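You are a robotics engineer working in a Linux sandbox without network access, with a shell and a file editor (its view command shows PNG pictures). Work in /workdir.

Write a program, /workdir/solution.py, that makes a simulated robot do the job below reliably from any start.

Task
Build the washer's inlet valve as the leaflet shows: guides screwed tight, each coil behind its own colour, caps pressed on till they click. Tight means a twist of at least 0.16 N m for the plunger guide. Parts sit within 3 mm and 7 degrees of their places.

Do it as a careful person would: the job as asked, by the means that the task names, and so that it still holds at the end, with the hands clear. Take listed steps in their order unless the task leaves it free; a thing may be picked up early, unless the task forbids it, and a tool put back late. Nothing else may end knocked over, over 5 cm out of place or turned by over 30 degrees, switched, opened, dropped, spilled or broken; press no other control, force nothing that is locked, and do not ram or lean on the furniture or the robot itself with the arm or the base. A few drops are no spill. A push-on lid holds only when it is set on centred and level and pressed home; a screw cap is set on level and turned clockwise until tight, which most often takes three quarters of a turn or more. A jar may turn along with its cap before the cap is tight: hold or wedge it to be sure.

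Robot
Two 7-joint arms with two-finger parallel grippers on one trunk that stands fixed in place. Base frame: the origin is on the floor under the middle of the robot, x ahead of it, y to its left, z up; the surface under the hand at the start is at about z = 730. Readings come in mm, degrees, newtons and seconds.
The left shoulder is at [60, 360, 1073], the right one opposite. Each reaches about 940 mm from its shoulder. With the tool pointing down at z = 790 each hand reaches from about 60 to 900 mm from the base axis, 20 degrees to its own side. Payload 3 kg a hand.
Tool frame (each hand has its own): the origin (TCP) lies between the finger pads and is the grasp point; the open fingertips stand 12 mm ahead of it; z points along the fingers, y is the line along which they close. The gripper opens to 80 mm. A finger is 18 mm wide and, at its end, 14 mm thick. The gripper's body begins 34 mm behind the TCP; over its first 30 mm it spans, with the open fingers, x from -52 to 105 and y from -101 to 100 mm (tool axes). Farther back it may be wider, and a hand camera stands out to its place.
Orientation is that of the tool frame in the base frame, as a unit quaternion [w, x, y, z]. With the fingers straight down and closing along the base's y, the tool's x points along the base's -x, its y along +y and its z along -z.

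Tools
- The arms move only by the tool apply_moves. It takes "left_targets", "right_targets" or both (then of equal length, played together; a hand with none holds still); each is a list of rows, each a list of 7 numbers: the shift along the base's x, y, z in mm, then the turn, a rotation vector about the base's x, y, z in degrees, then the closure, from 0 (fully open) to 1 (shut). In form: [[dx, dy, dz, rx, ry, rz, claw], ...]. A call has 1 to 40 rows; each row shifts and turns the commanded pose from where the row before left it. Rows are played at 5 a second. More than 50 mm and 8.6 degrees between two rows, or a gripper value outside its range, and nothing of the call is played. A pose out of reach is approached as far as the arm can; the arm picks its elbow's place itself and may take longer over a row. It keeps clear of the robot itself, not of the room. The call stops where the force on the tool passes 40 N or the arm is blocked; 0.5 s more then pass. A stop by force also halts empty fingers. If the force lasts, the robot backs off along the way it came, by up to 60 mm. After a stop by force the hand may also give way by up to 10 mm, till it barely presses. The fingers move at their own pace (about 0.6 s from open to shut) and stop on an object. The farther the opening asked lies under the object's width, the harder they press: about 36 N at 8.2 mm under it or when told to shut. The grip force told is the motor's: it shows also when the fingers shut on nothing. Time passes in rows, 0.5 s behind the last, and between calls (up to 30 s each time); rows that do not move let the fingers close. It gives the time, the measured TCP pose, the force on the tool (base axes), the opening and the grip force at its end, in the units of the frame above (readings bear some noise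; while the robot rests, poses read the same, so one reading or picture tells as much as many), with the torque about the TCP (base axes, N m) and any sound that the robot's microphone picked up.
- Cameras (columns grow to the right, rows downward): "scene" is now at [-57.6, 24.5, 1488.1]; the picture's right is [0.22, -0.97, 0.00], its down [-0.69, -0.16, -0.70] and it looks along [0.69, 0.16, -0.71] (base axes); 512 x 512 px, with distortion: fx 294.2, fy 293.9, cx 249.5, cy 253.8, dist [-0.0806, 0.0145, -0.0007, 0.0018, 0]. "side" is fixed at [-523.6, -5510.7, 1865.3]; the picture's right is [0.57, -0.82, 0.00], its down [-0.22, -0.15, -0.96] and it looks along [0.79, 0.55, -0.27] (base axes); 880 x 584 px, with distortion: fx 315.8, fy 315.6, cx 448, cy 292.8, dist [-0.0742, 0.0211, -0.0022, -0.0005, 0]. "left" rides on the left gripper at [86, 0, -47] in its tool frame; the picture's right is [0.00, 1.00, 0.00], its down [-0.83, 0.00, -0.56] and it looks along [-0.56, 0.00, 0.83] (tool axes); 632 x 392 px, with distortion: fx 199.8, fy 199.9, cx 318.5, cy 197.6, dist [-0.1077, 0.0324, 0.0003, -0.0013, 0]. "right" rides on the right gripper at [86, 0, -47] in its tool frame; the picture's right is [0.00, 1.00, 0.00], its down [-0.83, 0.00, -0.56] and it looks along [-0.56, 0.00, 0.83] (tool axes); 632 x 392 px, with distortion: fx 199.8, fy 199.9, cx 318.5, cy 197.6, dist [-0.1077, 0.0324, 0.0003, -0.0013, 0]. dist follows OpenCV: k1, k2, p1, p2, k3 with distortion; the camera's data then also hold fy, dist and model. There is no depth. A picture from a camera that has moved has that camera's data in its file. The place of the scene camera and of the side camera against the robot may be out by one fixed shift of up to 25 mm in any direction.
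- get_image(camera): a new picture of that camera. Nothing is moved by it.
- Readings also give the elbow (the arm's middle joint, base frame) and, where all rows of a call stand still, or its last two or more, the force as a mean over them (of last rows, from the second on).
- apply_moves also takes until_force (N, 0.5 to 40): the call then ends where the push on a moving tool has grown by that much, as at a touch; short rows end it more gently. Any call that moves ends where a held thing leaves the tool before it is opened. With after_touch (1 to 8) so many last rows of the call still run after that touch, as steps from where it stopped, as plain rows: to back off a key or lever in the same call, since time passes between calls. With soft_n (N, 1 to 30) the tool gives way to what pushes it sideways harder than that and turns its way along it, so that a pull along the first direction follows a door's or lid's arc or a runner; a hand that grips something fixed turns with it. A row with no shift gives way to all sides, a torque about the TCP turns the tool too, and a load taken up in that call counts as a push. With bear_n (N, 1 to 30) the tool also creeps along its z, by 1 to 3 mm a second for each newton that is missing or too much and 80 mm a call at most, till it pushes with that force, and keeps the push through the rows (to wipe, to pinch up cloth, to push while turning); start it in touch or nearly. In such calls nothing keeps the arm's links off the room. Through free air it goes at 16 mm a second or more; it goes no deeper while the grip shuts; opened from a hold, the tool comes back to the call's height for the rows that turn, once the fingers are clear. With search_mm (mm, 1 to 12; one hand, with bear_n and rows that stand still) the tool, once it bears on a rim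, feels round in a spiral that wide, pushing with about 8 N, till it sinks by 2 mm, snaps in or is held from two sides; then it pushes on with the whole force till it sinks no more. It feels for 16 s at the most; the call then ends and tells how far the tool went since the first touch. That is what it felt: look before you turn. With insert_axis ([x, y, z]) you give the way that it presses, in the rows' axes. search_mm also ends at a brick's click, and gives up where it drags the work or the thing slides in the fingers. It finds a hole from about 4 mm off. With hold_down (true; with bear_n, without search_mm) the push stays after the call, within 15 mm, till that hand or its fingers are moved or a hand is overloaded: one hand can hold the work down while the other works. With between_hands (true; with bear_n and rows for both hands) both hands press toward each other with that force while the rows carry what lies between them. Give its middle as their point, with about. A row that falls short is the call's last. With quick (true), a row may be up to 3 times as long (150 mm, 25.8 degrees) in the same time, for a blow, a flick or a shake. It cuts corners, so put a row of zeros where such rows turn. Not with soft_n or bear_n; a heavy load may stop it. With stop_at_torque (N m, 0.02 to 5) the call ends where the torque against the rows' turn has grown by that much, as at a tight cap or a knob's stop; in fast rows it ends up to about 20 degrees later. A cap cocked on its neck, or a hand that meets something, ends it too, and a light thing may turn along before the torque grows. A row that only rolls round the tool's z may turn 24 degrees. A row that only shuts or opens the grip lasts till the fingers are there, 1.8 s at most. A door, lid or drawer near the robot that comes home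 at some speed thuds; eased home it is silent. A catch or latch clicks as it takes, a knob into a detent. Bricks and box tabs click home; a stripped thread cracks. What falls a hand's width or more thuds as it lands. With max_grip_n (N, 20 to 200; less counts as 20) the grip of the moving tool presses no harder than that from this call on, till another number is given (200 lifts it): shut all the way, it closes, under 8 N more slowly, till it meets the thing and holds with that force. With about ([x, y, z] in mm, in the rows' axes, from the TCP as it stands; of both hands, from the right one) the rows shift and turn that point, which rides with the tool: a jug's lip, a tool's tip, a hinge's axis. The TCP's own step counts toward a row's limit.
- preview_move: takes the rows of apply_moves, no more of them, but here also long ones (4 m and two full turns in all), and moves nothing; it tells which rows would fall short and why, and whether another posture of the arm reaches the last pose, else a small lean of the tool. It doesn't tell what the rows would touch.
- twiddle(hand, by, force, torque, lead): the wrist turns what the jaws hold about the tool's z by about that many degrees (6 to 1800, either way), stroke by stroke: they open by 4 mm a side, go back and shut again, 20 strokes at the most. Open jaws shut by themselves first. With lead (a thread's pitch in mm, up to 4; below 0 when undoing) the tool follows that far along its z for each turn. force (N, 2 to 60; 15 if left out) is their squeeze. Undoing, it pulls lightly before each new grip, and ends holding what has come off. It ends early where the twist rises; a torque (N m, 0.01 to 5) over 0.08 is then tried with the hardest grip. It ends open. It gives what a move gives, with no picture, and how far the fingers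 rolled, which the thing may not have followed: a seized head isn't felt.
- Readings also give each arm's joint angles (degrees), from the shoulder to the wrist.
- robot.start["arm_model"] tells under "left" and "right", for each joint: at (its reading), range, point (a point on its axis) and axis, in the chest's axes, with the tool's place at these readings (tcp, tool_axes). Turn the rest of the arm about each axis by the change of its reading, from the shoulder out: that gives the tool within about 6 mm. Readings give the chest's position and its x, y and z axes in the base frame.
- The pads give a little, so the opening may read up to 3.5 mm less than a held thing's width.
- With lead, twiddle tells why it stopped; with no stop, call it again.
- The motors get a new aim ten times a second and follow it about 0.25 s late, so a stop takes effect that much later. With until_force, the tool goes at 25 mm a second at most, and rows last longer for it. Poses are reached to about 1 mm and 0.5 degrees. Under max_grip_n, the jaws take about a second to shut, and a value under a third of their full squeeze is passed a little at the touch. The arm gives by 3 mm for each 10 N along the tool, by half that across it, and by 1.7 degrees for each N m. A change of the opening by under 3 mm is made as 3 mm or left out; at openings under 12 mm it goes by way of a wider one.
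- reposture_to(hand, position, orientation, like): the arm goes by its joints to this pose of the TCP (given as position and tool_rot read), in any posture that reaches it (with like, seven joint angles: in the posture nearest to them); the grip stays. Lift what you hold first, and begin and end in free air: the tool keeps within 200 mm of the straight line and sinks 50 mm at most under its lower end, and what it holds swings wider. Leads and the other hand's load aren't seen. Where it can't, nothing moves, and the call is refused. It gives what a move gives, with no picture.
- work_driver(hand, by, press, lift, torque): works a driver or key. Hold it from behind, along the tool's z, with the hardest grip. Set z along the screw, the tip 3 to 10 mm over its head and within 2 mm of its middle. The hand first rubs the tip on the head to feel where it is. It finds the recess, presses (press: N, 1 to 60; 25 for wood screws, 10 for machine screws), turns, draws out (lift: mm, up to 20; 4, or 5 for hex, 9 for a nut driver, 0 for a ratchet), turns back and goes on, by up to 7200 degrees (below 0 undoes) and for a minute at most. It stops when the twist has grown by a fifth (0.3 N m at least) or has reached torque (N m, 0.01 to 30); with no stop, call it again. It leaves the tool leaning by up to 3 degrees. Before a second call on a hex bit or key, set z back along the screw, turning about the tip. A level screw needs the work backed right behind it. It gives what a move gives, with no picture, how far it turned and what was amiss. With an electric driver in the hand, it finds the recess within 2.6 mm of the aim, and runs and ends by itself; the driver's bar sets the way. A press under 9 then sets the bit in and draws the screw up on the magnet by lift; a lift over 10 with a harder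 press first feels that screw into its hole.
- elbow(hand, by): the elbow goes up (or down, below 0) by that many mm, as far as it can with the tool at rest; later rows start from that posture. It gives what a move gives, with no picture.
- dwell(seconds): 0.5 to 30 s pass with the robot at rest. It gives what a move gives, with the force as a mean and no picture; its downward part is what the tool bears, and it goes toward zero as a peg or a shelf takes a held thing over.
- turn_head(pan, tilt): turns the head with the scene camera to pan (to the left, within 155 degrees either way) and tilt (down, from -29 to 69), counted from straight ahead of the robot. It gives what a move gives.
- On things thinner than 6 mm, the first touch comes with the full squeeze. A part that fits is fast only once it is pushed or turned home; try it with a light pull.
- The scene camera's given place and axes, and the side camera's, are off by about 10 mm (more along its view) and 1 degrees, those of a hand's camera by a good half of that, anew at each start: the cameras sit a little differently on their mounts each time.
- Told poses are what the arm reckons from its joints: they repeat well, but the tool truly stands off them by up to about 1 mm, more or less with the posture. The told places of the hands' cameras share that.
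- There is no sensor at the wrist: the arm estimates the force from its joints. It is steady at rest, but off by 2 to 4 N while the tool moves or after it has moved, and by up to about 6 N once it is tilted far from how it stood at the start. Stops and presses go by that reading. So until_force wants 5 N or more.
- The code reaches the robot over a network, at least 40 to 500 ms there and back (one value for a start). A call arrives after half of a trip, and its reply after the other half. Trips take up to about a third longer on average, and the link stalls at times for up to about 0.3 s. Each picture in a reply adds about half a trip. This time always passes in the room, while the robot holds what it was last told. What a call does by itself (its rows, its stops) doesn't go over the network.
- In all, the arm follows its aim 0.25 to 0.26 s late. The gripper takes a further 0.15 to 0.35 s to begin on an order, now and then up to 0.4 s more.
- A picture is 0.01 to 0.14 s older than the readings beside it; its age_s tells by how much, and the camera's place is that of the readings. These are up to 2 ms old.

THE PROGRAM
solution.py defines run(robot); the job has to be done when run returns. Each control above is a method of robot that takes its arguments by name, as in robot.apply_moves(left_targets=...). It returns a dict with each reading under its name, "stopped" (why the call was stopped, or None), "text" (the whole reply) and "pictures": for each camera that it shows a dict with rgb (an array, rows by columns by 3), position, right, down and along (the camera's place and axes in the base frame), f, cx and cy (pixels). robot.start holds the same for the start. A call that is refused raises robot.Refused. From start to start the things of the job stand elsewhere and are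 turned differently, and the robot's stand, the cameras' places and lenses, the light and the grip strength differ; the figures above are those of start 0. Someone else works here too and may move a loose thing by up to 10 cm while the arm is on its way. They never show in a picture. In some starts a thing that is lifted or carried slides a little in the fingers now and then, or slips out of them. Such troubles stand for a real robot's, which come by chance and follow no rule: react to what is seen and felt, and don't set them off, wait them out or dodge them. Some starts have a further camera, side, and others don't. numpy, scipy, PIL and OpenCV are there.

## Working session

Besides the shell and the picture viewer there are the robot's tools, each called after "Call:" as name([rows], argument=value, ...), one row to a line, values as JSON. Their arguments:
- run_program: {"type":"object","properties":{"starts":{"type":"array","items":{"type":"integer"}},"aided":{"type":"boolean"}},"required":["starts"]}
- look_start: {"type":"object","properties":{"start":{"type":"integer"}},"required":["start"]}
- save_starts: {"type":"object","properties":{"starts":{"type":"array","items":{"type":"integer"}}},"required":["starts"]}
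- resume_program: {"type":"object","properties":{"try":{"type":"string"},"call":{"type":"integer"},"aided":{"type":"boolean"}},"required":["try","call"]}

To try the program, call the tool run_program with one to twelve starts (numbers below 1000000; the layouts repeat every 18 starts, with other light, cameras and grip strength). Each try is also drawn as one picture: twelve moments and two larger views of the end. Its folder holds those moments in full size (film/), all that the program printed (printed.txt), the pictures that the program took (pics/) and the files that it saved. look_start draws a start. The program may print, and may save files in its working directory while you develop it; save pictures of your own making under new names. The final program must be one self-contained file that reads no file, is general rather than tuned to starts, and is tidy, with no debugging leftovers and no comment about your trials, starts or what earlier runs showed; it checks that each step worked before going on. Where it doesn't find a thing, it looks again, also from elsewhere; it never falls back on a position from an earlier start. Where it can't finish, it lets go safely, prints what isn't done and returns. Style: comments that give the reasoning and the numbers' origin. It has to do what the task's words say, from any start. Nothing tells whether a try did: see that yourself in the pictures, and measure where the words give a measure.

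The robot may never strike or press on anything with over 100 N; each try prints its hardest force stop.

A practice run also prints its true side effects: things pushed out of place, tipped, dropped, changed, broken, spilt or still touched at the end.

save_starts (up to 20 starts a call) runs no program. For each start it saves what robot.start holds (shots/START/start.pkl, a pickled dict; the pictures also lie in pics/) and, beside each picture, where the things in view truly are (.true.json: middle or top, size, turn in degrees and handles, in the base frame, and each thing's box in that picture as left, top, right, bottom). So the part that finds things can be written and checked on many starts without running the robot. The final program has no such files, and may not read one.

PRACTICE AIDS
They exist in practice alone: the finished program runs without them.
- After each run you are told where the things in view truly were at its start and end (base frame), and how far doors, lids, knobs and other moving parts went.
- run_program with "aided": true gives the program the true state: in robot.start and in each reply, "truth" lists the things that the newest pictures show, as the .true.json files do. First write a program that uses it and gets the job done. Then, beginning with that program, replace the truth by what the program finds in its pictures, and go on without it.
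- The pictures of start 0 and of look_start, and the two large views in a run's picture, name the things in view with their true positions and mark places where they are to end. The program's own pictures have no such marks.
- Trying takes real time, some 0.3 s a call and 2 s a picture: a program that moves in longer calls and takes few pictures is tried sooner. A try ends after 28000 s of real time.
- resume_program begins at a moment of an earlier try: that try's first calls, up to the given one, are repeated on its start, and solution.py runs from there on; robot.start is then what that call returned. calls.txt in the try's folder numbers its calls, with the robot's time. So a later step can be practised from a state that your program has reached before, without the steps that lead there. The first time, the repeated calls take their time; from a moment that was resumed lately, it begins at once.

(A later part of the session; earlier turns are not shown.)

```bash
cd /workdir && cat src/c_view.py src/d_bench.py src/e_parts.py
```

```text
def sample(image, pixels):
    """The image between its pixels, at an array of (column, row) of any shape."""
    flat = pixels.reshape(-1, 2).astype(np.float32)
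    grid = np.pad(flat, ((0, -len(flat) % 512 or 512), (0, 0))).reshape(-1, 512, 2)
    values = cv2.remap(image, grid, None, cv2.INTER_LINEAR)
    return values.reshape(-1, *image.shape[2:])[:len(flat)].reshape(
        pixels.shape[:-1] + image.shape[2:])


class View:
    """A hand camera's picture. Its place follows from the tool's, through the calibrated mount."""

    def __init__(self, hand, picture):
        self.hand, self.position, self.axes, self.gap = hand, hand.position, hand.axes, hand.gap
        self.focus = np.float32([picture["f"], picture["fy"]])
        self.middle = np.float32([picture["cx"], picture["cy"]])
        self.dist = np.float32(picture["dist"])
        self.rgb = cv2.GaussianBlur(picture["rgb"].astype(np.float32), (0, 0), 0.6)
        self.size = np.array(self.rgb.shape[1::-1])
        # In logarithms, shadows and colour casts only add a constant.
        self.tone = np.log(self.rgb + 12)
        # Edge direction as a doubled angle, since steel may be darker or brighter than its
        # ground; the length levels off at 1 above 4 % contrast a pixel, clear of wood grain.
        soft = cv2.GaussianBlur(self.tone, (0, 0), 0.6)
        gx, gy = (cv2.Sobel(soft, -1, *order, scale=1 / 8) for order in ((1, 0), (0, 1)))
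        power = (gx * gx + gy * gy).mean(2) + 0.04 ** 2
        self.edges = np.dstack([(gx * gx - gy * gy).mean(2), 2 * (gx * gy).mean(2)])
        self.edges /= power[..., None]

    @property
    def eye(self):
        return self.position + self.axes @ self.hand.eye

    def local(self, origin, axes):
        """A frame, told in the camera's axes."""
        camera = self.axes @ self.hand.eye_axes
        return camera.T @ (origin - self.eye), camera.T @ axes

    def lens(self, points):
        """Pixels of points in the camera's axes, by OpenCV's model; far outside if unseen."""
        k1, k2, p1, p2, _ = self.dist
        depth = np.maximum(points[..., 2], 1e-3)
        x, y = np.clip(points[..., 0] / depth, -3, 3), np.clip(points[..., 1] / depth, -3, 3)
        r = x * x + y * y
        bend = 1 + r * (k1 + k2 * r) + 2 * (p1 * y + p2 * x)
        return np.stack([x * bend + p2 * r, y * bend + p1 * r], -1) * self.focus + self.middle

    def pixels(self, points):
        return self.lens((points - self.eye) @ (self.axes @ self.hand.eye_axes))

    def inside(self, pixels):
        return ((pixels > 4) & (pixels < self.size - 5)).all(-1)

    def shows(self, points, solids=()):
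        """Whether points lie in the picture, and neither behind the hand nor behind solids."""
        own = hidden((points - self.position) @ self.axes, self.hand.eye, gripper(self.gap))
        return self.inside(self.pixels(points)) & ~own & ~hidden(points, self.eye, solids)

    def seen(self, outline, solids=()):
        return outline[self.shows(outline[:, :3], solids)]

    def trace(self, outline, origin, axes):
        """Pixels of an outline whose frame is given in the camera's axes, and its normals."""
        seen = placed(outline, origin, axes)
        pixels = self.lens(seen[:, :3])
        along = unit(self.lens(seen[:, :3] + 0.1 * seen[:, 3:]) - pixels)
        return pixels, along[:, ::-1] * [-1, 1]

    def agreement(self, outline, shifts=np.zeros((1, 3))):
        """For each shift and outline point: 1 on an edge that runs along, -1 across, 0 on none."""
        origin, axes = self.local(np.zeros(3), np.eye(3))
        nx, ny = self.trace(outline, origin, axes)[1].T
        points = np.float32(origin + outline[:, :3] @ axes.T) + np.float32(shifts @ axes.T)[:, None]
        edges = sample(self.edges, self.lens(points))
        return edges[..., 0] * (nx * nx - ny * ny) + edges[..., 1] * 2 * nx * ny

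    def nearest_edges(self, pixels, normals, reach):
        """Shift along each normal to the strongest edge near by, and a weight for it."""
        shifts = np.arange(-reach - 0.75, reach + 0.76, 0.25)
        across = pixels[:, None] + shifts[:, None] * normals[:, None]
        along = normals[:, None, ::-1] * [-1, 1]
        colour = sum(sample(self.rgb, across + k * along) for k in (-1, 0, 1)) / 3
        slope = np.linalg.norm(colour[:, 4:] - colour[:, :-4], axis=2)
        before, here, after = slope[:, :-2], slope[:, 1:-1], slope[:, 2:]
        shifts = shifts[3:-3]
        peaks = here * (here >= before) * (here > after)
        best = np.arange(len(peaks)), np.argmax(peaks * np.exp(-(shifts / reach) ** 2), 1)
        bow = np.minimum(before[best] - 2 * here[best] + after[best], -1e-6)
        shift = shifts[best[1]] + 0.125 * np.clip((before[best] - after[best]) / bow, -1, 1)
        contrast = peaks[best] / (colour.mean((1, 2)) + 30)
        return shift, contrast ** 2 / (contrast ** 2 + 0.08 ** 2)


def fit_edges(sights, spreads, reaches):
    """Small corrections that lay outlines on the pictures' edges, by robust Gauss-Newton steps.

    A sight is (view, outline, frame); frame(corrections) is the outline's frame in the camera's
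    axes. spreads are the corrections' expected sizes, reaches the search widths in pixels.
    """
    x = np.zeros(len(spreads))
    stiffness = np.diag(1 / np.square(spreads))
    for reach in reaches:
        slopes, shifts, weights = [np.zeros((0, len(x)))], [[]], [[]]
        for view, outline, frame in sights:
            if len(outline):
                pixels, normals = view.trace(outline, *frame(x))
                shift, weight = view.nearest_edges(pixels, normals, reach)
                moved = [view.lens(placed(outline, *frame(x + 0.01 * e))[:, :3]) - pixels
                         for e in np.eye(len(x))]
                slopes.append((np.array(moved) * normals).sum(2).T / 0.01)
                shifts.append(shift)
                weights.append(weight)
        slopes, shifts, weights = map(np.concatenate, (slopes, shifts, weights))
        step = np.zeros(len(x))
        for width in (0.6 * reach, 0.4 * reach, 0.3 * reach, 0.3 * reach):
            trusted = slopes.T * weights / (1 + ((shifts - slopes @ step) / width) ** 2)
            step = np.linalg.solve(trusted @ slopes + stiffness, trusted @ shifts - stiffness @ x)
        x += step
    return x


def grid(*ranges):
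    """All points of a grid; each range is (first, last, step)."""
    lines = [np.arange(first, last + step / 2, step) for first, last, step in ranges]
    return np.stack(np.meshgrid(*lines, indexing="ij"), -1).reshape(-1, len(ranges))


# The hand in the tool frame. The task gives the fingers' size and the body's span; the rest is
# measured in the hand camera's own pictures.
TIP = 12.4


def fingers(gap):
    return [box(-wide, wide, s * (gap / 2 + inner), s * (gap / 2 + outer), back, front)
            for s in (-1, 1) for wide, inner, outer, back, front in (
                (9, 0, 14.5, -7, TIP), (10, 7, 23, -20, -7), (12, 7, 29, -34, -20))]


def gripper(gap):
    """What the hand's own camera sees of it."""
    return fingers(gap) + [box(-20, 20, -102, 102, -60, -34)]


@functools.cache
def hand_points(gap):
    """The hand's surface; what lies behind the fingers is 3 mm larger all round than it is."""
    body = [box(-23, 23, -105, 105, -60, -33), box(-58, -20, -21, 21, -95, -42),
            Solid((93, 0, -67), (16, 18, 17), turn(y=-34)), box(20, 85, -18, 18, -100, -68)]
    wrist = [box(-30, 30, -105, 105, -165, -60), cylinder(48, -280, -120)]
    return np.vstack([solid.points(step) for solids, step in ((fingers(gap), 5), (body, 9), (wrist, 25))
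                      for solid in solids])


def pad_outline(gap):
    """The fingertips' edges on the camera's side; the black pad ends 9.3 mm from its face."""
    edges = []
    for s in (-1, 1):
        y = s * (gap / 2 + np.array([2.5, 7, 9.3, 14.2]))
        edges += [line((9, y[0], 8.6), (9, y[3], 8.6), 1.5),
                  line((9, y[0], -6.7), (9, y[2], -6.7), 1.5),
                  line((-8.1, y[0], -6.7), (-8.1, y[1], -6.7), 1.2),
                  line((9, y[2], 8), (9, y[2], -6), 1.5), line((9, y[3], 8), (9, y[3], -6), 2.5)]
    return np.vstack(edges)


# The bench, measured in pictures. Its frame lies on the board under the middle seat, with x from
# the inlet toward the seats. The leaflet puts each coil behind the label of its colour.
SEATS = {"red": 64.0, "blue": 0.0, "yellow": -64.0}
INLET = -58.0
TABLE, PLATE, BLOCK = -10.0, 8.0, 30.0
VALVE = ([box(-96, 40, -100, 100, 0, PLATE), box(-21.6, 21.6, -87.6, 87.6, 0, BLOCK),
          box(-46, 0, -12, 12, 0, BLOCK - 2), cylinder(15, 0, 42, INLET)]
         + [cylinder(16, 0, 38, 0, y) for y in SEATS.values()]
         + [box(0, 48, y - 7, y + 7, PLATE, 26) for y in SEATS.values()])
TABLE_TOP = box(-600, 900, -900, 900, TABLE - 400, TABLE)
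BOARD = box(-241, 99, -330, 330, TABLE, 0)
RACK = box(-215, -97, 136, 164, 0, 12.5)
VALVE_OUTLINE = np.vstack(
    [rectangle(-96, 40, -100, 100, PLATE, 7), rectangle(-21.6, 21.6, -87.6, 87.6, BLOCK, 4),
     ring(10.7, 42.4, 3, INLET)]
    + [rectangle(-92, -77.8, y - 21, y + 21, PLATE + 1, 4.5) for y in SEATS.values()])


class Bench:
    """Where the board with the valve body stands."""

    def __init__(self, origin, yaw):
        self.origin, self.yaw = np.array(origin, float), yaw

    @property
    def axes(self):
        return turn(z=self.yaw)

    def at(self, x, y, z=0.0):
        return self.origin + self.axes @ [x, y, z]

    def local(self, points):
        return (points - self.origin) @ self.axes

    def placed(self, solids):
        return [solid.moved(self.origin, self.axes) for solid in solids]

    def ground(self, points):
        """Height of what a loose part would rest on: table, board, rack or base plate."""
        p = self.local(points)
        height = np.full(p.shape[:-1], TABLE)
        for solid in (BOARD, RACK, VALVE[0]):
            over = (np.abs(p - solid.centre) < solid.half)[..., :2].all(-1)
            height[over] = solid.centre[2] + solid.half[2]
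        return self.origin[2] + height


def find_bench(views, board_height):
    """Looks for the valve's three coloured labels on their grey plate, in plan views of 2 mm cells."""
    labels = np.full((18, 106, 3), (200, 150, 90), np.float32)
    labels[5:, 3:103] = 90, 98, 115
    for y, colour in zip(SEATS.values(), ((215, 70, 65), (70, 115, 190), (215, 200, 80))):
        labels[7:14, int(y / 2) + 43:int(y / 2) + 64] = colour
    labels = np.log(cv2.GaussianBlur(labels, (0, 0), 0.8) + 12)
    corner = np.array([-105, -105, PLATE])
    cells = grid((200, 1000, 2), (-600, 600, 2), (board_height + PLATE,) * 2 + (1,))
    best, bench = 0.6, None
    for view in views:
        for yaw in range(-40, 41, 5):
            points = cells.reshape(401, 601, 3) @ turn(z=yaw).T
            pixels = view.pixels(points)
            plan = sample(view.tone, np.clip(pixels, 0, view.size - 1))
            plan -= 0.7 * plan.mean(2, keepdims=True)
            likeness = cv2.matchTemplate(
                plan, labels - 0.7 * labels.mean(2, keepdims=True), cv2.TM_CCOEFF_NORMED)
            likeness *= view.inside(pixels)[9:-8, 53:-52]
            if likeness.max() > best:
                best = likeness.max()
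                found = points[np.unravel_index(likeness.argmax(), likeness.shape)]
                bench = Bench(found - turn(z=yaw) @ corner, yaw)
    return bench


def centre_on_pads(hand, views):
    """Shifts the camera's mount until the fingertips are seen where they are."""
    shifts = grid((-16, 16, 0.8), (-16, 16, 0.8), (-28, 28, 1.6)) @ hand.eye_axes.T
    score = sum(v.agreement(placed(pad_outline(v.gap)[::2], v.position, v.axes),
                            -shifts @ v.axes.T).mean(1) for v in views)
    hand.eye = hand.eye + shifts[score.argmax()]


def valve_agreement(bench, views, shifts=np.zeros((1, 3))):
    outline = placed(VALVE_OUTLINE[::5], bench.origin, bench.axes)
    return np.hstack([v.agreement(v.seen(outline, bench.placed(VALVE)), shifts)
                      for v in views]).mean(1)


def centre_on_valve(bench, views):
    """Covers the error of an uncalibrated camera: some 20 mm and a few degrees."""
    shifts = grid((-24, 24, 2), (-24, 24, 2), (-12, 12, 2))
    yaws = bench.yaw + np.arange(-4, 5, 2)
    scores = np.array([valve_agreement(Bench(bench.origin, y), views, shifts) for y in yaws])
    i, j = np.unravel_index(scores.argmax(), scores.shape)
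    bench.origin, bench.yaw = bench.origin + shifts[j], yaws[i]


def calibrate(bench, hands, views):
    """Fits the bench's place and both cameras' mounts to the valve's and fingertips' edges."""
    def frame(view, origin, axes, on_bench):
        origin, axes = view.local(origin, axes)
        first = 4 + 6 * hands.index(view.hand)

        def corrected(x):
            shift, spin = (x[:3], x[3]) if on_bench else (np.zeros(3), 0)
            back = turn(*x[first + 3:first + 6]).T
            return back @ (origin + axes @ shift - x[first:first + 3]), back @ axes @ turn(z=spin)
        return corrected

    for reaches in ((5, 4, 3), (2, 1.5)):
        sights = []
        for view in views:
            points = placed(VALVE_OUTLINE, bench.origin, bench.axes)[:, :3]
            near = np.linalg.norm(points - view.eye, axis=1) < 330
            outline = VALVE_OUTLINE[near & view.shows(points, bench.placed(VALVE))]
            sights += [(view, outline, frame(view, bench.origin, bench.axes, True)),
                       (view, pad_outline(view.gap), frame(view, view.position, view.axes, False))]
        x = fit_edges(sights, [5, 5, 5, 2] + [3, 3, 3, 1, 1, 1] * len(hands), reaches)
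        bench.origin, bench.yaw = bench.at(*x[:3]), bench.yaw + x[3]
        for hand, fix in zip(hands, x[4:].reshape(-1, 6)):
            hand.eye = hand.eye + hand.eye_axes @ fix[:3]
            hand.eye_axes = hand.eye_axes @ turn(*fix[3:])


class Kind:
    """A part's shape: cylinders (radius, from, to) and sharp rims (radius, height) over its foot.

    The paint is that of the last cylinder. Tilts are the ways it can rest other than upright.
    """

    def __init__(self, name, height, cylinders, rims, paint, tilts=(90,), reversible=False):
        self.name, self.height, self.paint, self.tilts = name, height, paint, tilts
        self.reversible = reversible
        self.cylinders = np.array(cylinders, float) - [0, height / 2, height / 2]
        self.size = np.hypot(self.cylinders[:, 0].max(), height / 2)
        self.solids = [cylinder(*c) for c in self.cylinders]
        self.points = np.vstack([solid.points(4) for solid in self.solids])
        self.rims = np.vstack([ring(r, z - height / 2, 2.0) for r, z in rims])
        # For the search: 36 outline points for each elevation of the eye, which lies toward x.
        outlines = [self.outline(200 * turn(y=-e)[:, 0]) for e in np.linspace(-89, 89, 31)]
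        self.outlines = np.float32([o[np.linspace(0, len(o) - 1, 36).astype(int)] for o in outlines])

    def outline(self, eye):
        """The rims and the cylinders' contours that this eye can see."""
        edges = [self.rims]
        for radius, low, high in self.cylinders:
            if np.hypot(*eye[:2]) > radius + 5:
                graze = np.degrees(np.arccos(radius / np.hypot(*eye[:2])))
                for angle in np.radians(heading(eye) + np.array([-graze, graze])):
                    x, y = radius * np.cos(angle), radius * np.sin(angle)
                    edges.append(line((x, y, low), (x, y, high), 2.0))
        edges = np.vstack(edges)
        return edges[~hidden(edges[:, :3], eye, self.solids)]

    def rest_height(self, tilt):
        """Height of the middle over the lowest point."""
        radius, ends = self.cylinders[:, :1], self.cylinders[:, 1:]
        return np.max(radius * np.sin(np.radians(tilt)) - ends * np.cos(np.radians(tilt)))


# Paints against the board's wood, in logarithms: red/green, blue/green and brightness, then how
# far each varies with the light.
PAINTS = {"black": ((-0.03, 0.10, -1.50), (0.18, 0.25, 0.40)),
          "plain": ((-0.03, 0.05, -0.30), (0.22, 0.35, 0.75)),
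          "green": ((-0.42, -0.22, -0.80), (0.22, 0.30, 0.80)),
          "orange": ((0.42, -0.42, -0.60), (0.18, 0.30, 0.70)),
          "red": ((0.63, -0.05, -1.10), (0.22, 0.22, 0.60)),
          "blue": ((-0.20, 0.50, -0.95), (0.20, 0.22, 0.50)),
          "yellow": ((0.11, -0.82, -0.80), (0.15, 0.28, 0.60))}

# Sizes as the edges show in pictures. The diaphragm lies on flange and neck, 13 degrees past
# level; it and the cap may also lean on an edge.
DIAPHRAGM = Kind("diaphragm", 22, [(12.3, 0.3, 3.3), (8.2, 3.3, 22)],
                 [(12.3, 0.3), (12.3, 3.3), (8.1, 22)], "black", (35, 103, 180))
PLUNGER = Kind("plunger", 36, [(4.85, 0.3, 35.7)], [(4.5, 0.3), (4.5, 35.7)], "plain",
               reversible=True)
GUIDE = Kind("guide", 62, [(19.6, 0, 27.3), (8.4, 27.3, 61)],
             [(19.6, 0), (17, 0), (19.6, 27.3), (8.4, 27.3), (7.1, 62.2)], "plain")
COILS = {colour: Kind(colour + " coil", 26, [(17.7, 0, 26)],
                      [(17.7, 0), (8.8, 0), (17.7, 26), (8.8, 26)], colour, reversible=True)
         for colour in SEATS}
CAP = Kind("cap", 13, [(11.9, 0.3, 12.8)], [(11.9, 0.3), (9, 0.3), (11.4, 13)], "green",
           (35, 90, 180))
FILTER = Kind("filter", 44, [(9.8, 0.7, 26.5), (6.5, 26.5, 43.7)],
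              [(9.7, 0.7), (9.9, 23.4), (9.9, 26.5), (6.5, 43.7)], "orange")


class Part:
    """A part's place: its z runs from foot to top and, for a coil, its x toward the terminals."""

    def __init__(self, kind, centre, axes=np.eye(3)):
        self.kind, self.centre, self.axes = kind, np.array(centre, float), axes
        self.axis = axes[:, 2]
        self.tilt = float(np.degrees(np.arccos(np.clip(self.axis[2], -1, 1))))
        self.solids = [solid.moved(self.centre, axes) for solid in kind.solids]

    def moved(self, origin, axes):
        return Part(self.kind, origin + axes @ self.centre, axes @ self.axes)

    def points(self):
        return self.centre + self.kind.points @ self.axes.T

    def outline(self, eye):
        return placed(self.kind.outline((eye - self.centre) @ self.axes), self.centre, self.axes)

    def overlaps(self, other):
        points = np.vstack([self.centre, self.points()])
        return not clear(points, [solid.grown(-2.5) for solid in other.solids])


def solids_of(parts):
    return [solid for part in parts for solid in part.solids]
```

```bash
cd /workdir && cat src/f_search.py src/g_plan.py
```

```text
# The leaflet is an A3 sheet that leans back by 30 degrees. Its frame lies in the middle of its
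# lower edge, with x up the sheet and z out of its face.
SHEET = (0, 297, -210, 210)


class Leaflet:
    def __init__(self, origin, yaw):
        self.origin, self.axes = origin, turn(z=yaw) @ turn(y=-60)
        self.yaw = yaw
        # 6 mm larger all round for the error of the fit, and deep enough to cover its prop.
        self.solid = box(-20, 306, -216, 216, -90, 3).moved(self.origin, self.axes)

    def outline(self, step):
        return placed(rectangle(*SHEET, 0, step), self.origin, self.axes)


def find_leaflet(bench, views):
    """Searches behind the board for the sheet's lower edge and its two sides."""
    best, leaflet = -1.0, None
    shifts = grid((104, 330, 2), (-400, 400, 10), (TABLE + 3,) * 2 + (1,)) @ bench.axes.T
    for yaws in (np.arange(-30, 31, 1.5), np.arange(-1, 1.1, 0.5)):
        base = leaflet or Leaflet(bench.origin, bench.yaw)
        for yaw in base.yaw + yaws:
            lower = Leaflet(base.origin, yaw)
            outline = placed(np.vstack([line((0, -210, 0), (0, 210, 0), 40)] + [
                line((0, y, 0), (120, y, 0), 30) for y in (-210, 210)]), lower.origin, lower.axes)
            score = sum(v.agreement(outline, shifts).mean(1) for v in views) / len(views)
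            if score.max() > best:
                best, leaflet = score.max(), Leaflet(base.origin + shifts[score.argmax()], yaw)
        shifts = grid((-4, 4, 1), (-30, 30, 1.5), (0, 0, 1)) @ turn(z=leaflet.yaw).T
    return leaflet


FIXED_EDGES = np.vstack(
    [rectangle(*(s.centre[:2, None] + s.half[:2, None] * [-1, 1]).ravel(), z, 1.5)
     for s in (BOARD, RACK, VALVE[0]) for z in s.centre[2] + s.half[2] * np.array([-1, 1])])
FIXED_MARKS = ([box(-238, -220, -62, 62, 0, 1)]
               + [box(-92, -78, y - 21, y + 21, PLATE, PLATE + 1) for y in SEATS.values()]
               + [cylinder(5.4, 12, 12.5, x, 150) for x in (-111, -156, -201)])


class Evidence:
    """A view in which the edges of things already known count neither for nor against a part."""

    def __init__(self, view, bench, leaflet, known):
        self.view = view
        self.free = np.zeros(view.size[::-1], np.uint8)
        self.free[4:-4, 4:-4] = 1
        edges = placed(FIXED_EDGES, bench.origin, bench.axes)
        edges = view.seen(edges, bench.placed([BOARD, RACK, VALVE[0]]))
        for pixel in np.int32(view.pixels(edges[:, :3]) + 0.5):
            cv2.circle(self.free, tuple(pixel), 2, 0, -1)
        self.blank(view.pixels(leaflet.outline(10)[:, :3]))
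        self.cover([s.moved(view.position, view.axes) for s in gripper(view.gap)]
                   + bench.placed(VALVE[1:] + FIXED_MARKS) + known)
        cells = bench.origin + grid((-220, 80, 20), (-310, 310, 20), (0, 0, 1)) @ bench.axes.T
        cells = view.pixels(cells)
        self.wood = np.median(sample(view.tone, cells[sample(self.free, cells) > 0]), axis=0)

    def blank(self, pixels):
        corners = [np.int32(np.clip(pixels, -2000, 2000) * 8)]
        cv2.fillPoly(self.free, corners, 0, shift=3)
        cv2.polylines(self.free, corners, True, 0, 3, shift=3)

    def cover(self, solids):
        for solid in solids:
            pixels = np.float32(self.view.pixels(solid.points(8)))
            if self.view.inside(pixels).any():
                self.blank(cv2.convexHull(pixels)[:, 0])
        self.sharp = np.dstack([self.view.edges, np.ones_like(self.free)]) * self.free[..., None]
        self.soft = cv2.GaussianBlur(self.sharp, (0, 0), 1.3)

    def paint(self, pixels, name):
        """How well the colours at these pixels suit a paint, from 0 to 1."""
        red, green, blue = np.moveaxis(sample(self.view.tone, pixels) - self.wood, -1, 0)
        colour = np.stack([red - green, blue - green, (red + green + blue) / 3], -1)
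        usual, spread = PAINTS[name]
        return np.exp(-0.5 * np.square((colour - usual) / spread).sum(-1))


def weigh(kind, centres, axes, evidence, soft=False):
    """Scores many guesses at a part: how its outline meets edges, and how its paint suits.

    Near views count most. A third of a view's worth of doubt is added, so that a guess that is
    hardly seen can't score high.
    """
    edges, seen = np.zeros(len(centres)), np.full(len(centres), 0.3)
    paint, coated = np.zeros(len(centres)), np.full(len(centres), 0.05)
    radius, low, high = kind.cylinders[0 if kind is GUIDE else -1]
    side = np.float32([(radius * np.cos(a), radius * np.sin(a), low + h * (high - low))
                       for a in (-0.6, 0.6) for h in (0.3, 0.6)])
    for e in evidence:
        origin, camera = e.view.local(np.zeros(3), np.eye(3))
        middles = np.float32(origin + centres @ camera.T)
        distance = np.linalg.norm(middles, axis=1)
        use = np.flatnonzero(e.view.inside(e.view.lens(middles)) & (distance < 420))
        middles, weight = middles[use, None], np.minimum(250 / distance[use], 1.6) ** 2
        up, sight = np.float32(axes[use] @ camera.T), -unit(middles[:, 0])
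        rise = np.clip((sight * up).sum(1), -1, 1)
        toward = unit(sight - rise[:, None] * up)
        frames = np.stack([toward, np.cross(up, toward), up], 1)
        outline = kind.outlines[np.int32(15.5 + np.arcsin(rise) * 30 / np.pi)]
        points = middles + outline[..., :3] @ frames
        pixels = e.view.lens(points)
        ax, ay = np.moveaxis(unit(e.view.lens(points + outline[..., 3:] @ frames) - pixels), -1, 0)
        found = sample(e.soft if soft else e.sharp, pixels)
        edges[use] += weight * (found[..., 0] * (ay * ay - ax * ax) - found[..., 1] * 2 * ax * ay).mean(1)
        seen[use] += weight * found[..., 2].mean(1)
        pixels = e.view.lens(middles + side @ frames)
        counts = sample(e.soft, pixels)[..., 2] * (weight * (1 - rise ** 2))[:, None] / len(side)
        paint[use] += (e.paint(pixels, kind.paint) * counts).sum(1)
        coated[use] += counts.sum(1)
    return edges / seen * np.minimum(0.4 + 1.5 * paint / coated, 1)


def fit_part(part, views, solids, spreads, axes=np.eye(3), reaches=(3, 2, 1.5)):
    """Lays a part's outline on the edges; spreads free its shift along, and turn about, the axes."""
    free = np.flatnonzero(spreads)

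    def moved(x):
        change = np.zeros(6)
        change[free] = x
        return part.centre + axes @ change[:3], turn(*axes @ change[3:])

    sights = []
    for view in views:
        outline = view.seen(part.outline(view.eye), solids)
        outline[:, :3] -= part.centre
        sights.append((view, outline, lambda x, view=view: view.local(*moved(x))))
    centre, spin = moved(fit_edges(sights, np.take(spreads, free), reaches))
    return Part(part.kind, centre, spin @ part.axes)


def busy_cells(cells, evidence):
    """Those cells that have an unexplained edge within 7 pixels in most views."""
    busy, seen = np.zeros(len(cells)), np.full(len(cells), 0.2)
    for e in evidence:
        strength = cv2.dilate(np.hypot(e.soft[..., 0], e.soft[..., 1]), np.ones((15, 15)))
        pixels = e.view.pixels(cells + 8 * UP)
        weight = np.minimum(250 / np.linalg.norm(cells - e.view.eye, axis=1), 1.6) ** 4
        weight *= sample(e.soft, pixels)[:, 2]
        busy += weight * sample(strength, pixels)
        seen += weight
    return cells[busy / seen > 0.3]


def guesses(kind, tilt, cells, evidence, count):
    """The best few distinct places and headings for a part that rests at this tilt."""
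    headings = [0] if tilt % 180 == 0 else range(0, 180 if kind.reversible else 360, 15)
    axes = np.array([turn(z=h) @ turn(y=tilt) @ UP for h in headings])
    centres = np.repeat(cells + kind.rest_height(tilt) * UP, len(axes), axis=0)
    axes = np.tile(axes, (len(cells), 1))
    score = np.concatenate([weigh(kind, centres[i:i + 5000], axes[i:i + 5000], evidence, True)
                            for i in range(0, len(centres) + 1, 5000)])
    for _ in range(count):
        if len(score) and score.max() > 0.12:
            best = score.argmax()
            score[np.linalg.norm(centres - centres[best], axis=1) < kind.size] = 0
            yield Part(kind, centres[best], axes_along(axes[best]))


def find_parts(wanted, cells, bench, evidence, known):
    """Finds the wanted kinds over the cells: standing ones first, the surest first.

    Each find is blanked out, so that a guide's tube isn't also taken for a plunger.
    """
    wanted, found, pool = list(wanted), [], []
    for upright, needed in ((True, 0.55), (False, 0.3)):
        cells = busy_cells(cells, evidence)
        for kind in dict.fromkeys(wanted):
            for tilt in [0] if upright else kind.tilts:
                for part in guesses(kind, tilt, cells, evidence, wanted.count(kind) + 3):
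                    views = [e.view for e in evidence if np.linalg.norm(e.view.eye - part.centre) < 380]
                    spreads = (3, 3, 0, 0, 0, 0) if tilt % 180 == 0 else (3, 3, 1, 3, 3, 8)
                    pool.append(fit_part(part, views, known, spreads))
        while True:
            pool = [p for p in pool if p.kind in wanted and not any(p.overlaps(f) for f in found)]
            for part in pool:
                part.score = weigh(part.kind, part.centre[None], part.axis[None], evidence)[0]
            pool.sort(key=lambda p: -p.score * p.kind.size ** 0.25)
            best = next((p for p in pool if p.score > needed), None)
            if not best:
                break
            found.append(best)
            wanted.remove(best.kind)
            for e in evidence:
                e.cover(best.solids)
    return found


def carried(points, pose):
    return pose[:3] + points @ tool_axes(pose).T


class Room:
    """What is known of the things on the bench, and how a hand gets around among them."""

    def __init__(self, bench, hands):
        self.bench, self.hands = bench, hands
        self.leaflet, self.loose, self.fitted = None, [], []

    def solids(self, without=None, firm=0.0, loose=0.0):
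        """Everything but one part, grown by margins for firm and for loose things."""
        fixed = self.bench.placed([TABLE_TOP, BOARD, RACK] + VALVE)
        fixed += solids_of(part for part in self.fitted if part is not without)
        lying = solids_of(part for part in self.loose if part is not without)
        lying += [self.leaflet.solid] if self.leaflet else []
        return [s.grown(firm) for s in fixed] + [s.grown(loose) for s in lying]

    def travel(self, hand, goal, load=None):
        """Up, across and down, 12 mm clear of everything, but low: a load may slip."""
        for other in self.hands:
            if other is not hand and other.miss(other.rest) > 20:
                self.cross(other, other.rest)
        self.cross(hand, goal, load)

    def cross(self, hand, goal, load=None):
        points = hand_points(round(hand.gap))
        points = np.vstack([points, load.points() if load else hand_points(round(hand.opening))])
        obstacles = self.solids(firm=12, loose=12)
        for height in np.arange(max(hand.pose[2], goal[2]), 1200, 15):
            up, over = (raised(pose, height - pose[2]) for pose in (hand.pose, goal))
            way = [hand.drawn_in(pose) for pose in between(up, over, 20, 7)]
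            if all(clear(carried(points, pose), obstacles) for pose in [up] + way + [over]):
                break
        # The arm lags, so it waits for a row at each corner.
        hand.go(up, up, *[hand.drawn_in(pose) for pose in between(up, over, 34)[:-1]], over, over, goal)

    def look_at(self, hand, point, yaw, back=50, height=100):
        """A picture from as near the wanted eye point as reach and things allow."""
        pose = np.r_[point, yaw, 0]
        pose[:3] += turn(z=yaw) @ [-back, 0, height] - tool_axes(pose) @ hand.eye
        pose, obstacles = hand.drawn_in(pose), self.solids(firm=12, loose=12)
        while not clear(carried(hand_points(round(hand.opening)), pose), obstacles):
            pose = hand.drawn_in(raised(pose, 8))
        self.travel(hand, pose)
        return hand.look()

    def free_spots(self, part):
        """Three places on the board with room for a hand all round, if possible in reach of both."""
        cells = grid((-215, 75, 10), (-305, 305, 10), (0, 0, 1)) @ self.bench.axes.T + self.bench.origin
        others = self.solids(without=part)[2:]
        space = np.min([solid.distance(cells + 8 * UP) for solid in others], axis=0)
        stretch = np.array([max(hand.stretch(np.r_[cell + 40 * UP, 0, 0]) for hand in self.hands)
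                            for cell in cells])
        score = (np.minimum(space, 65) - 0.3 * np.maximum(stretch - 690, 0)
                 - 0.02 * np.linalg.norm(cells - part.centre, axis=1))
        score[space < part.kind.size + 5] = -np.inf
        for _ in range(3):
            spot = cells[score.argmax()]
            score[np.linalg.norm(cells - spot, axis=1) < 50] = -np.inf
            yield spot


TIP_CORNERS = np.array([(x, y, TIP) for x in (-9, 9) for y in (-20, -1, 1, 20)], float)


class Grip:
    """A way to take a part by one of its cylinders, with the TCP at a level along its axis.

    A lying part that is hemmed in can be taken askew, so that the closing jaws square it up, or
    end to end (skew 90). Either only serves to lay it down in the open.
    """

    def __init__(self, bench, hand, part, shape, level, yaw, pitch, skew=0):
        self.hand, self.part, self.shape, self.level, self.skew = hand, part, shape, level, skew
        radius, low, high = shape
        self.pose = np.r_[part.centre + level * part.axis, yaw, pitch]
        self.width = part.kind.height if skew == 90 else 2 * radius
        self.span = self.width + (self.width / 3 + 18) * np.tan(np.radians(abs(skew) % 90))
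        # The tips can't go below the ground, so a low part gets only the pads' ends or corners.
        tips = carried(TIP_CORNERS + np.sign(TIP_CORNERS) * [0, self.span / 2, 0], self.pose)
        self.pose[2] += max(0, (bench.ground(tips) + 1.2 - tips[:, 2]).max())
        self.take_at(self.pose)
        if skew == 90:
            touch = np.arange(-radius, radius, 0.5)[:, None] * [0, 0, 1]
        else:
            touch = np.arange(low + 0.25, high, 0.5)[:, None] * self.held.axis
        on_pad = np.abs(self.held.centre + touch - [0, 0, 2.8]) < [9, 9, 9.6]
        self.contact = 0.5 * on_pad.all(1).sum()

    def take_at(self, pose):
        """Sets how the part sits in the tool frame once the jaws have centred and squared it."""
        axes = tool_axes(pose)
        held = self.part.moved(-axes.T @ pose[:3], axes.T)
        axis = unit(held.axis * ([0, 1, 0] if self.skew == 90 else [1, 0, 1]))
        self.held = Part(held.kind, (held.centre + self.level * held.axis) * [1, 0, 1] - self.level * axis,
                         turn(*np.degrees(np.cross(held.axis, axis))) @ held.axes)

    def pitch_for(self, tilt):
        if self.skew:
            return self.pose[4] if tilt else np.inf
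        return wrap(tilt - np.degrees(np.arctan2(-self.held.axis[0], -self.held.axis[2])))

    def pose_for(self, spot, tilt, yaw):
        """The pose that rests the held part on a spot, tilted toward the yaw's heading."""
        pose = np.r_[spot + self.part.kind.rest_height(abs(tilt)) * UP, yaw, self.pitch_for(tilt)]
        pose[:3] -= tool_axes(pose) @ self.held.centre
        return pose


def approaches(part):
    """Yields the part either way up, a yaw, a skew and what these two cost."""
    if not 8 < part.tilt < 172:
        for angle in range(-360, 361, 15):
            # A coil's terminals stand out, so the jaws stay over 50 degrees away from them.
            aside = abs(np.sin(np.radians(angle))) if part.kind in COILS.values() else 0
            if aside < 0.6:
                yield part, heading(part.axes[:, 0]) + angle, 0, 2 * aside
        return
    skews = (0, -15, 15, -30, 30, 90) if abs(part.tilt - 90) < 20 else (0,)
    for way_up in [part] + [Part(part.kind, part.centre, part.axes @ turn(x=180))] * part.kind.reversible:
        for angle, skew in itertools.product(range(-360, 361, 180), skews):
            yield way_up, heading(way_up.axis) + angle + skew, skew, min(abs(skew) / 15, 3)


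def grips(room, loose):
    """All grips that may be in reach and lay enough of the part on the pads, each with a cost."""
    downs, step = ((-3, 0, 3, 7), 6) if loose.tilt < 8 else ((-3, 0, 3, 7, 12, 18, 24), 3)
    shapes = loose.kind.cylinders
    holds = [(shape, shape[2] - down) for shape in shapes for down in downs]
    for hand, (part, yaw, skew, cost) in itertools.product(room.hands, approaches(loose)):
        cost += (abs(yaw - hand.bearing(part.centre)) / 200 + 0.3 * (hand.miss(hand.rest) < 20)
                 + np.linalg.norm(part.centre - hand.shoulder) / 400)
        for pitch in range(-48, 61, 6 if skew else step):
            if hand.may_reach(np.r_[part.centre, yaw, pitch], -30):
                for shape, level in [(shapes[-1], 0)] if skew == 90 else holds:
                    grip = Grip(room.bench, hand, part, shape, level, yaw, pitch, skew)
                    if grip.contact >= min(6, shape[2] - shape[1]):
                        yield grip, (cost + (pitch / 40) ** 2 + 6 / grip.contact
                                     + (shapes[-1, 2] - shape[2]) / 20)


def plan(room, part, spots, tilts=(0,), facing=None, lean=60):
    """Finds a grip, an opening and the pose that sets the part on one of the spots, or None.

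    Wide margins to loose things and to the arm's full stretch are tried first. lean limits the
    hand's pitch as it sets down; facing is where a coil's terminals have to point.
    """
    choices = [(cost + 2.5 * (grip.pitch_for(tilt) / lean) ** 2, grip, tilt)
               for grip, cost in grips(room, part) for tilt in tilts
               if abs(grip.pitch_for(tilt)) <= lean]
    choices.sort(key=lambda choice: choice[0])
    asked = {}

    def reached(hand, *poses):
        key = hand, len(poses), *np.round(poses[-1] / [30, 30, 30, 1, 1])
        if key not in asked:
            asked[key] = hand.reaches(*[stop for p in poses for stop in (raised(p, 80), p)])
        return asked[key]

    for margin, play in ((7, 14), (3, 10), (1, 7)):
        obstacles = room.solids(part, 1, margin)

        @functools.cache
        def free(hand, width, *pose):
            points = carried(hand_points(round(width + play)), np.array(pose))
            return hand.may_reach(np.array(pose), 2 * margin - 2) and all(
                clear(points + rise * UP, obstacles) for rise in (0, 15, 40))

        for _, grip, tilt in choices:
            hand = grip.hand
            ends = (grip.pose_for(spot, tilt, yaw)
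                    for spot in spots for yaw in end_yaws(grip, spot, tilt, facing))
            if (free(hand, grip.span, *grip.pose)
                    and clear(hand_points(round(grip.width + 2)), grip.held.solids)):
                for end in ends:
                    if free(hand, grip.width, *end.round(1)):
                        if not reached(hand, grip.pose):
                            break
                        if reached(hand, grip.pose, end):
                            return grip, play, end
    return None


def end_yaws(grip, spot, tilt, facing):
    """Yaws to set down at, best first.

    A part left lying should point across the arm's line: the wrist bends most easily sideways.
    """
    if facing is not None:
        terminals = grip.held.moved(0, tool_axes(np.r_[0, 0, 0, 0, grip.pitch_for(0)])).axes[:, 0]
        return wrap(facing - heading(terminals)) + np.array([0, -360, 360])
    bearing = grip.hand.bearing(spot)
    liked = bearing - 90 * grip.hand.sign * (grip.skew != 90) if tilt else (bearing + grip.pose[3]) / 2
    return sorted(range(-240, 241, 15), key=lambda yaw: abs(yaw - liked))
```

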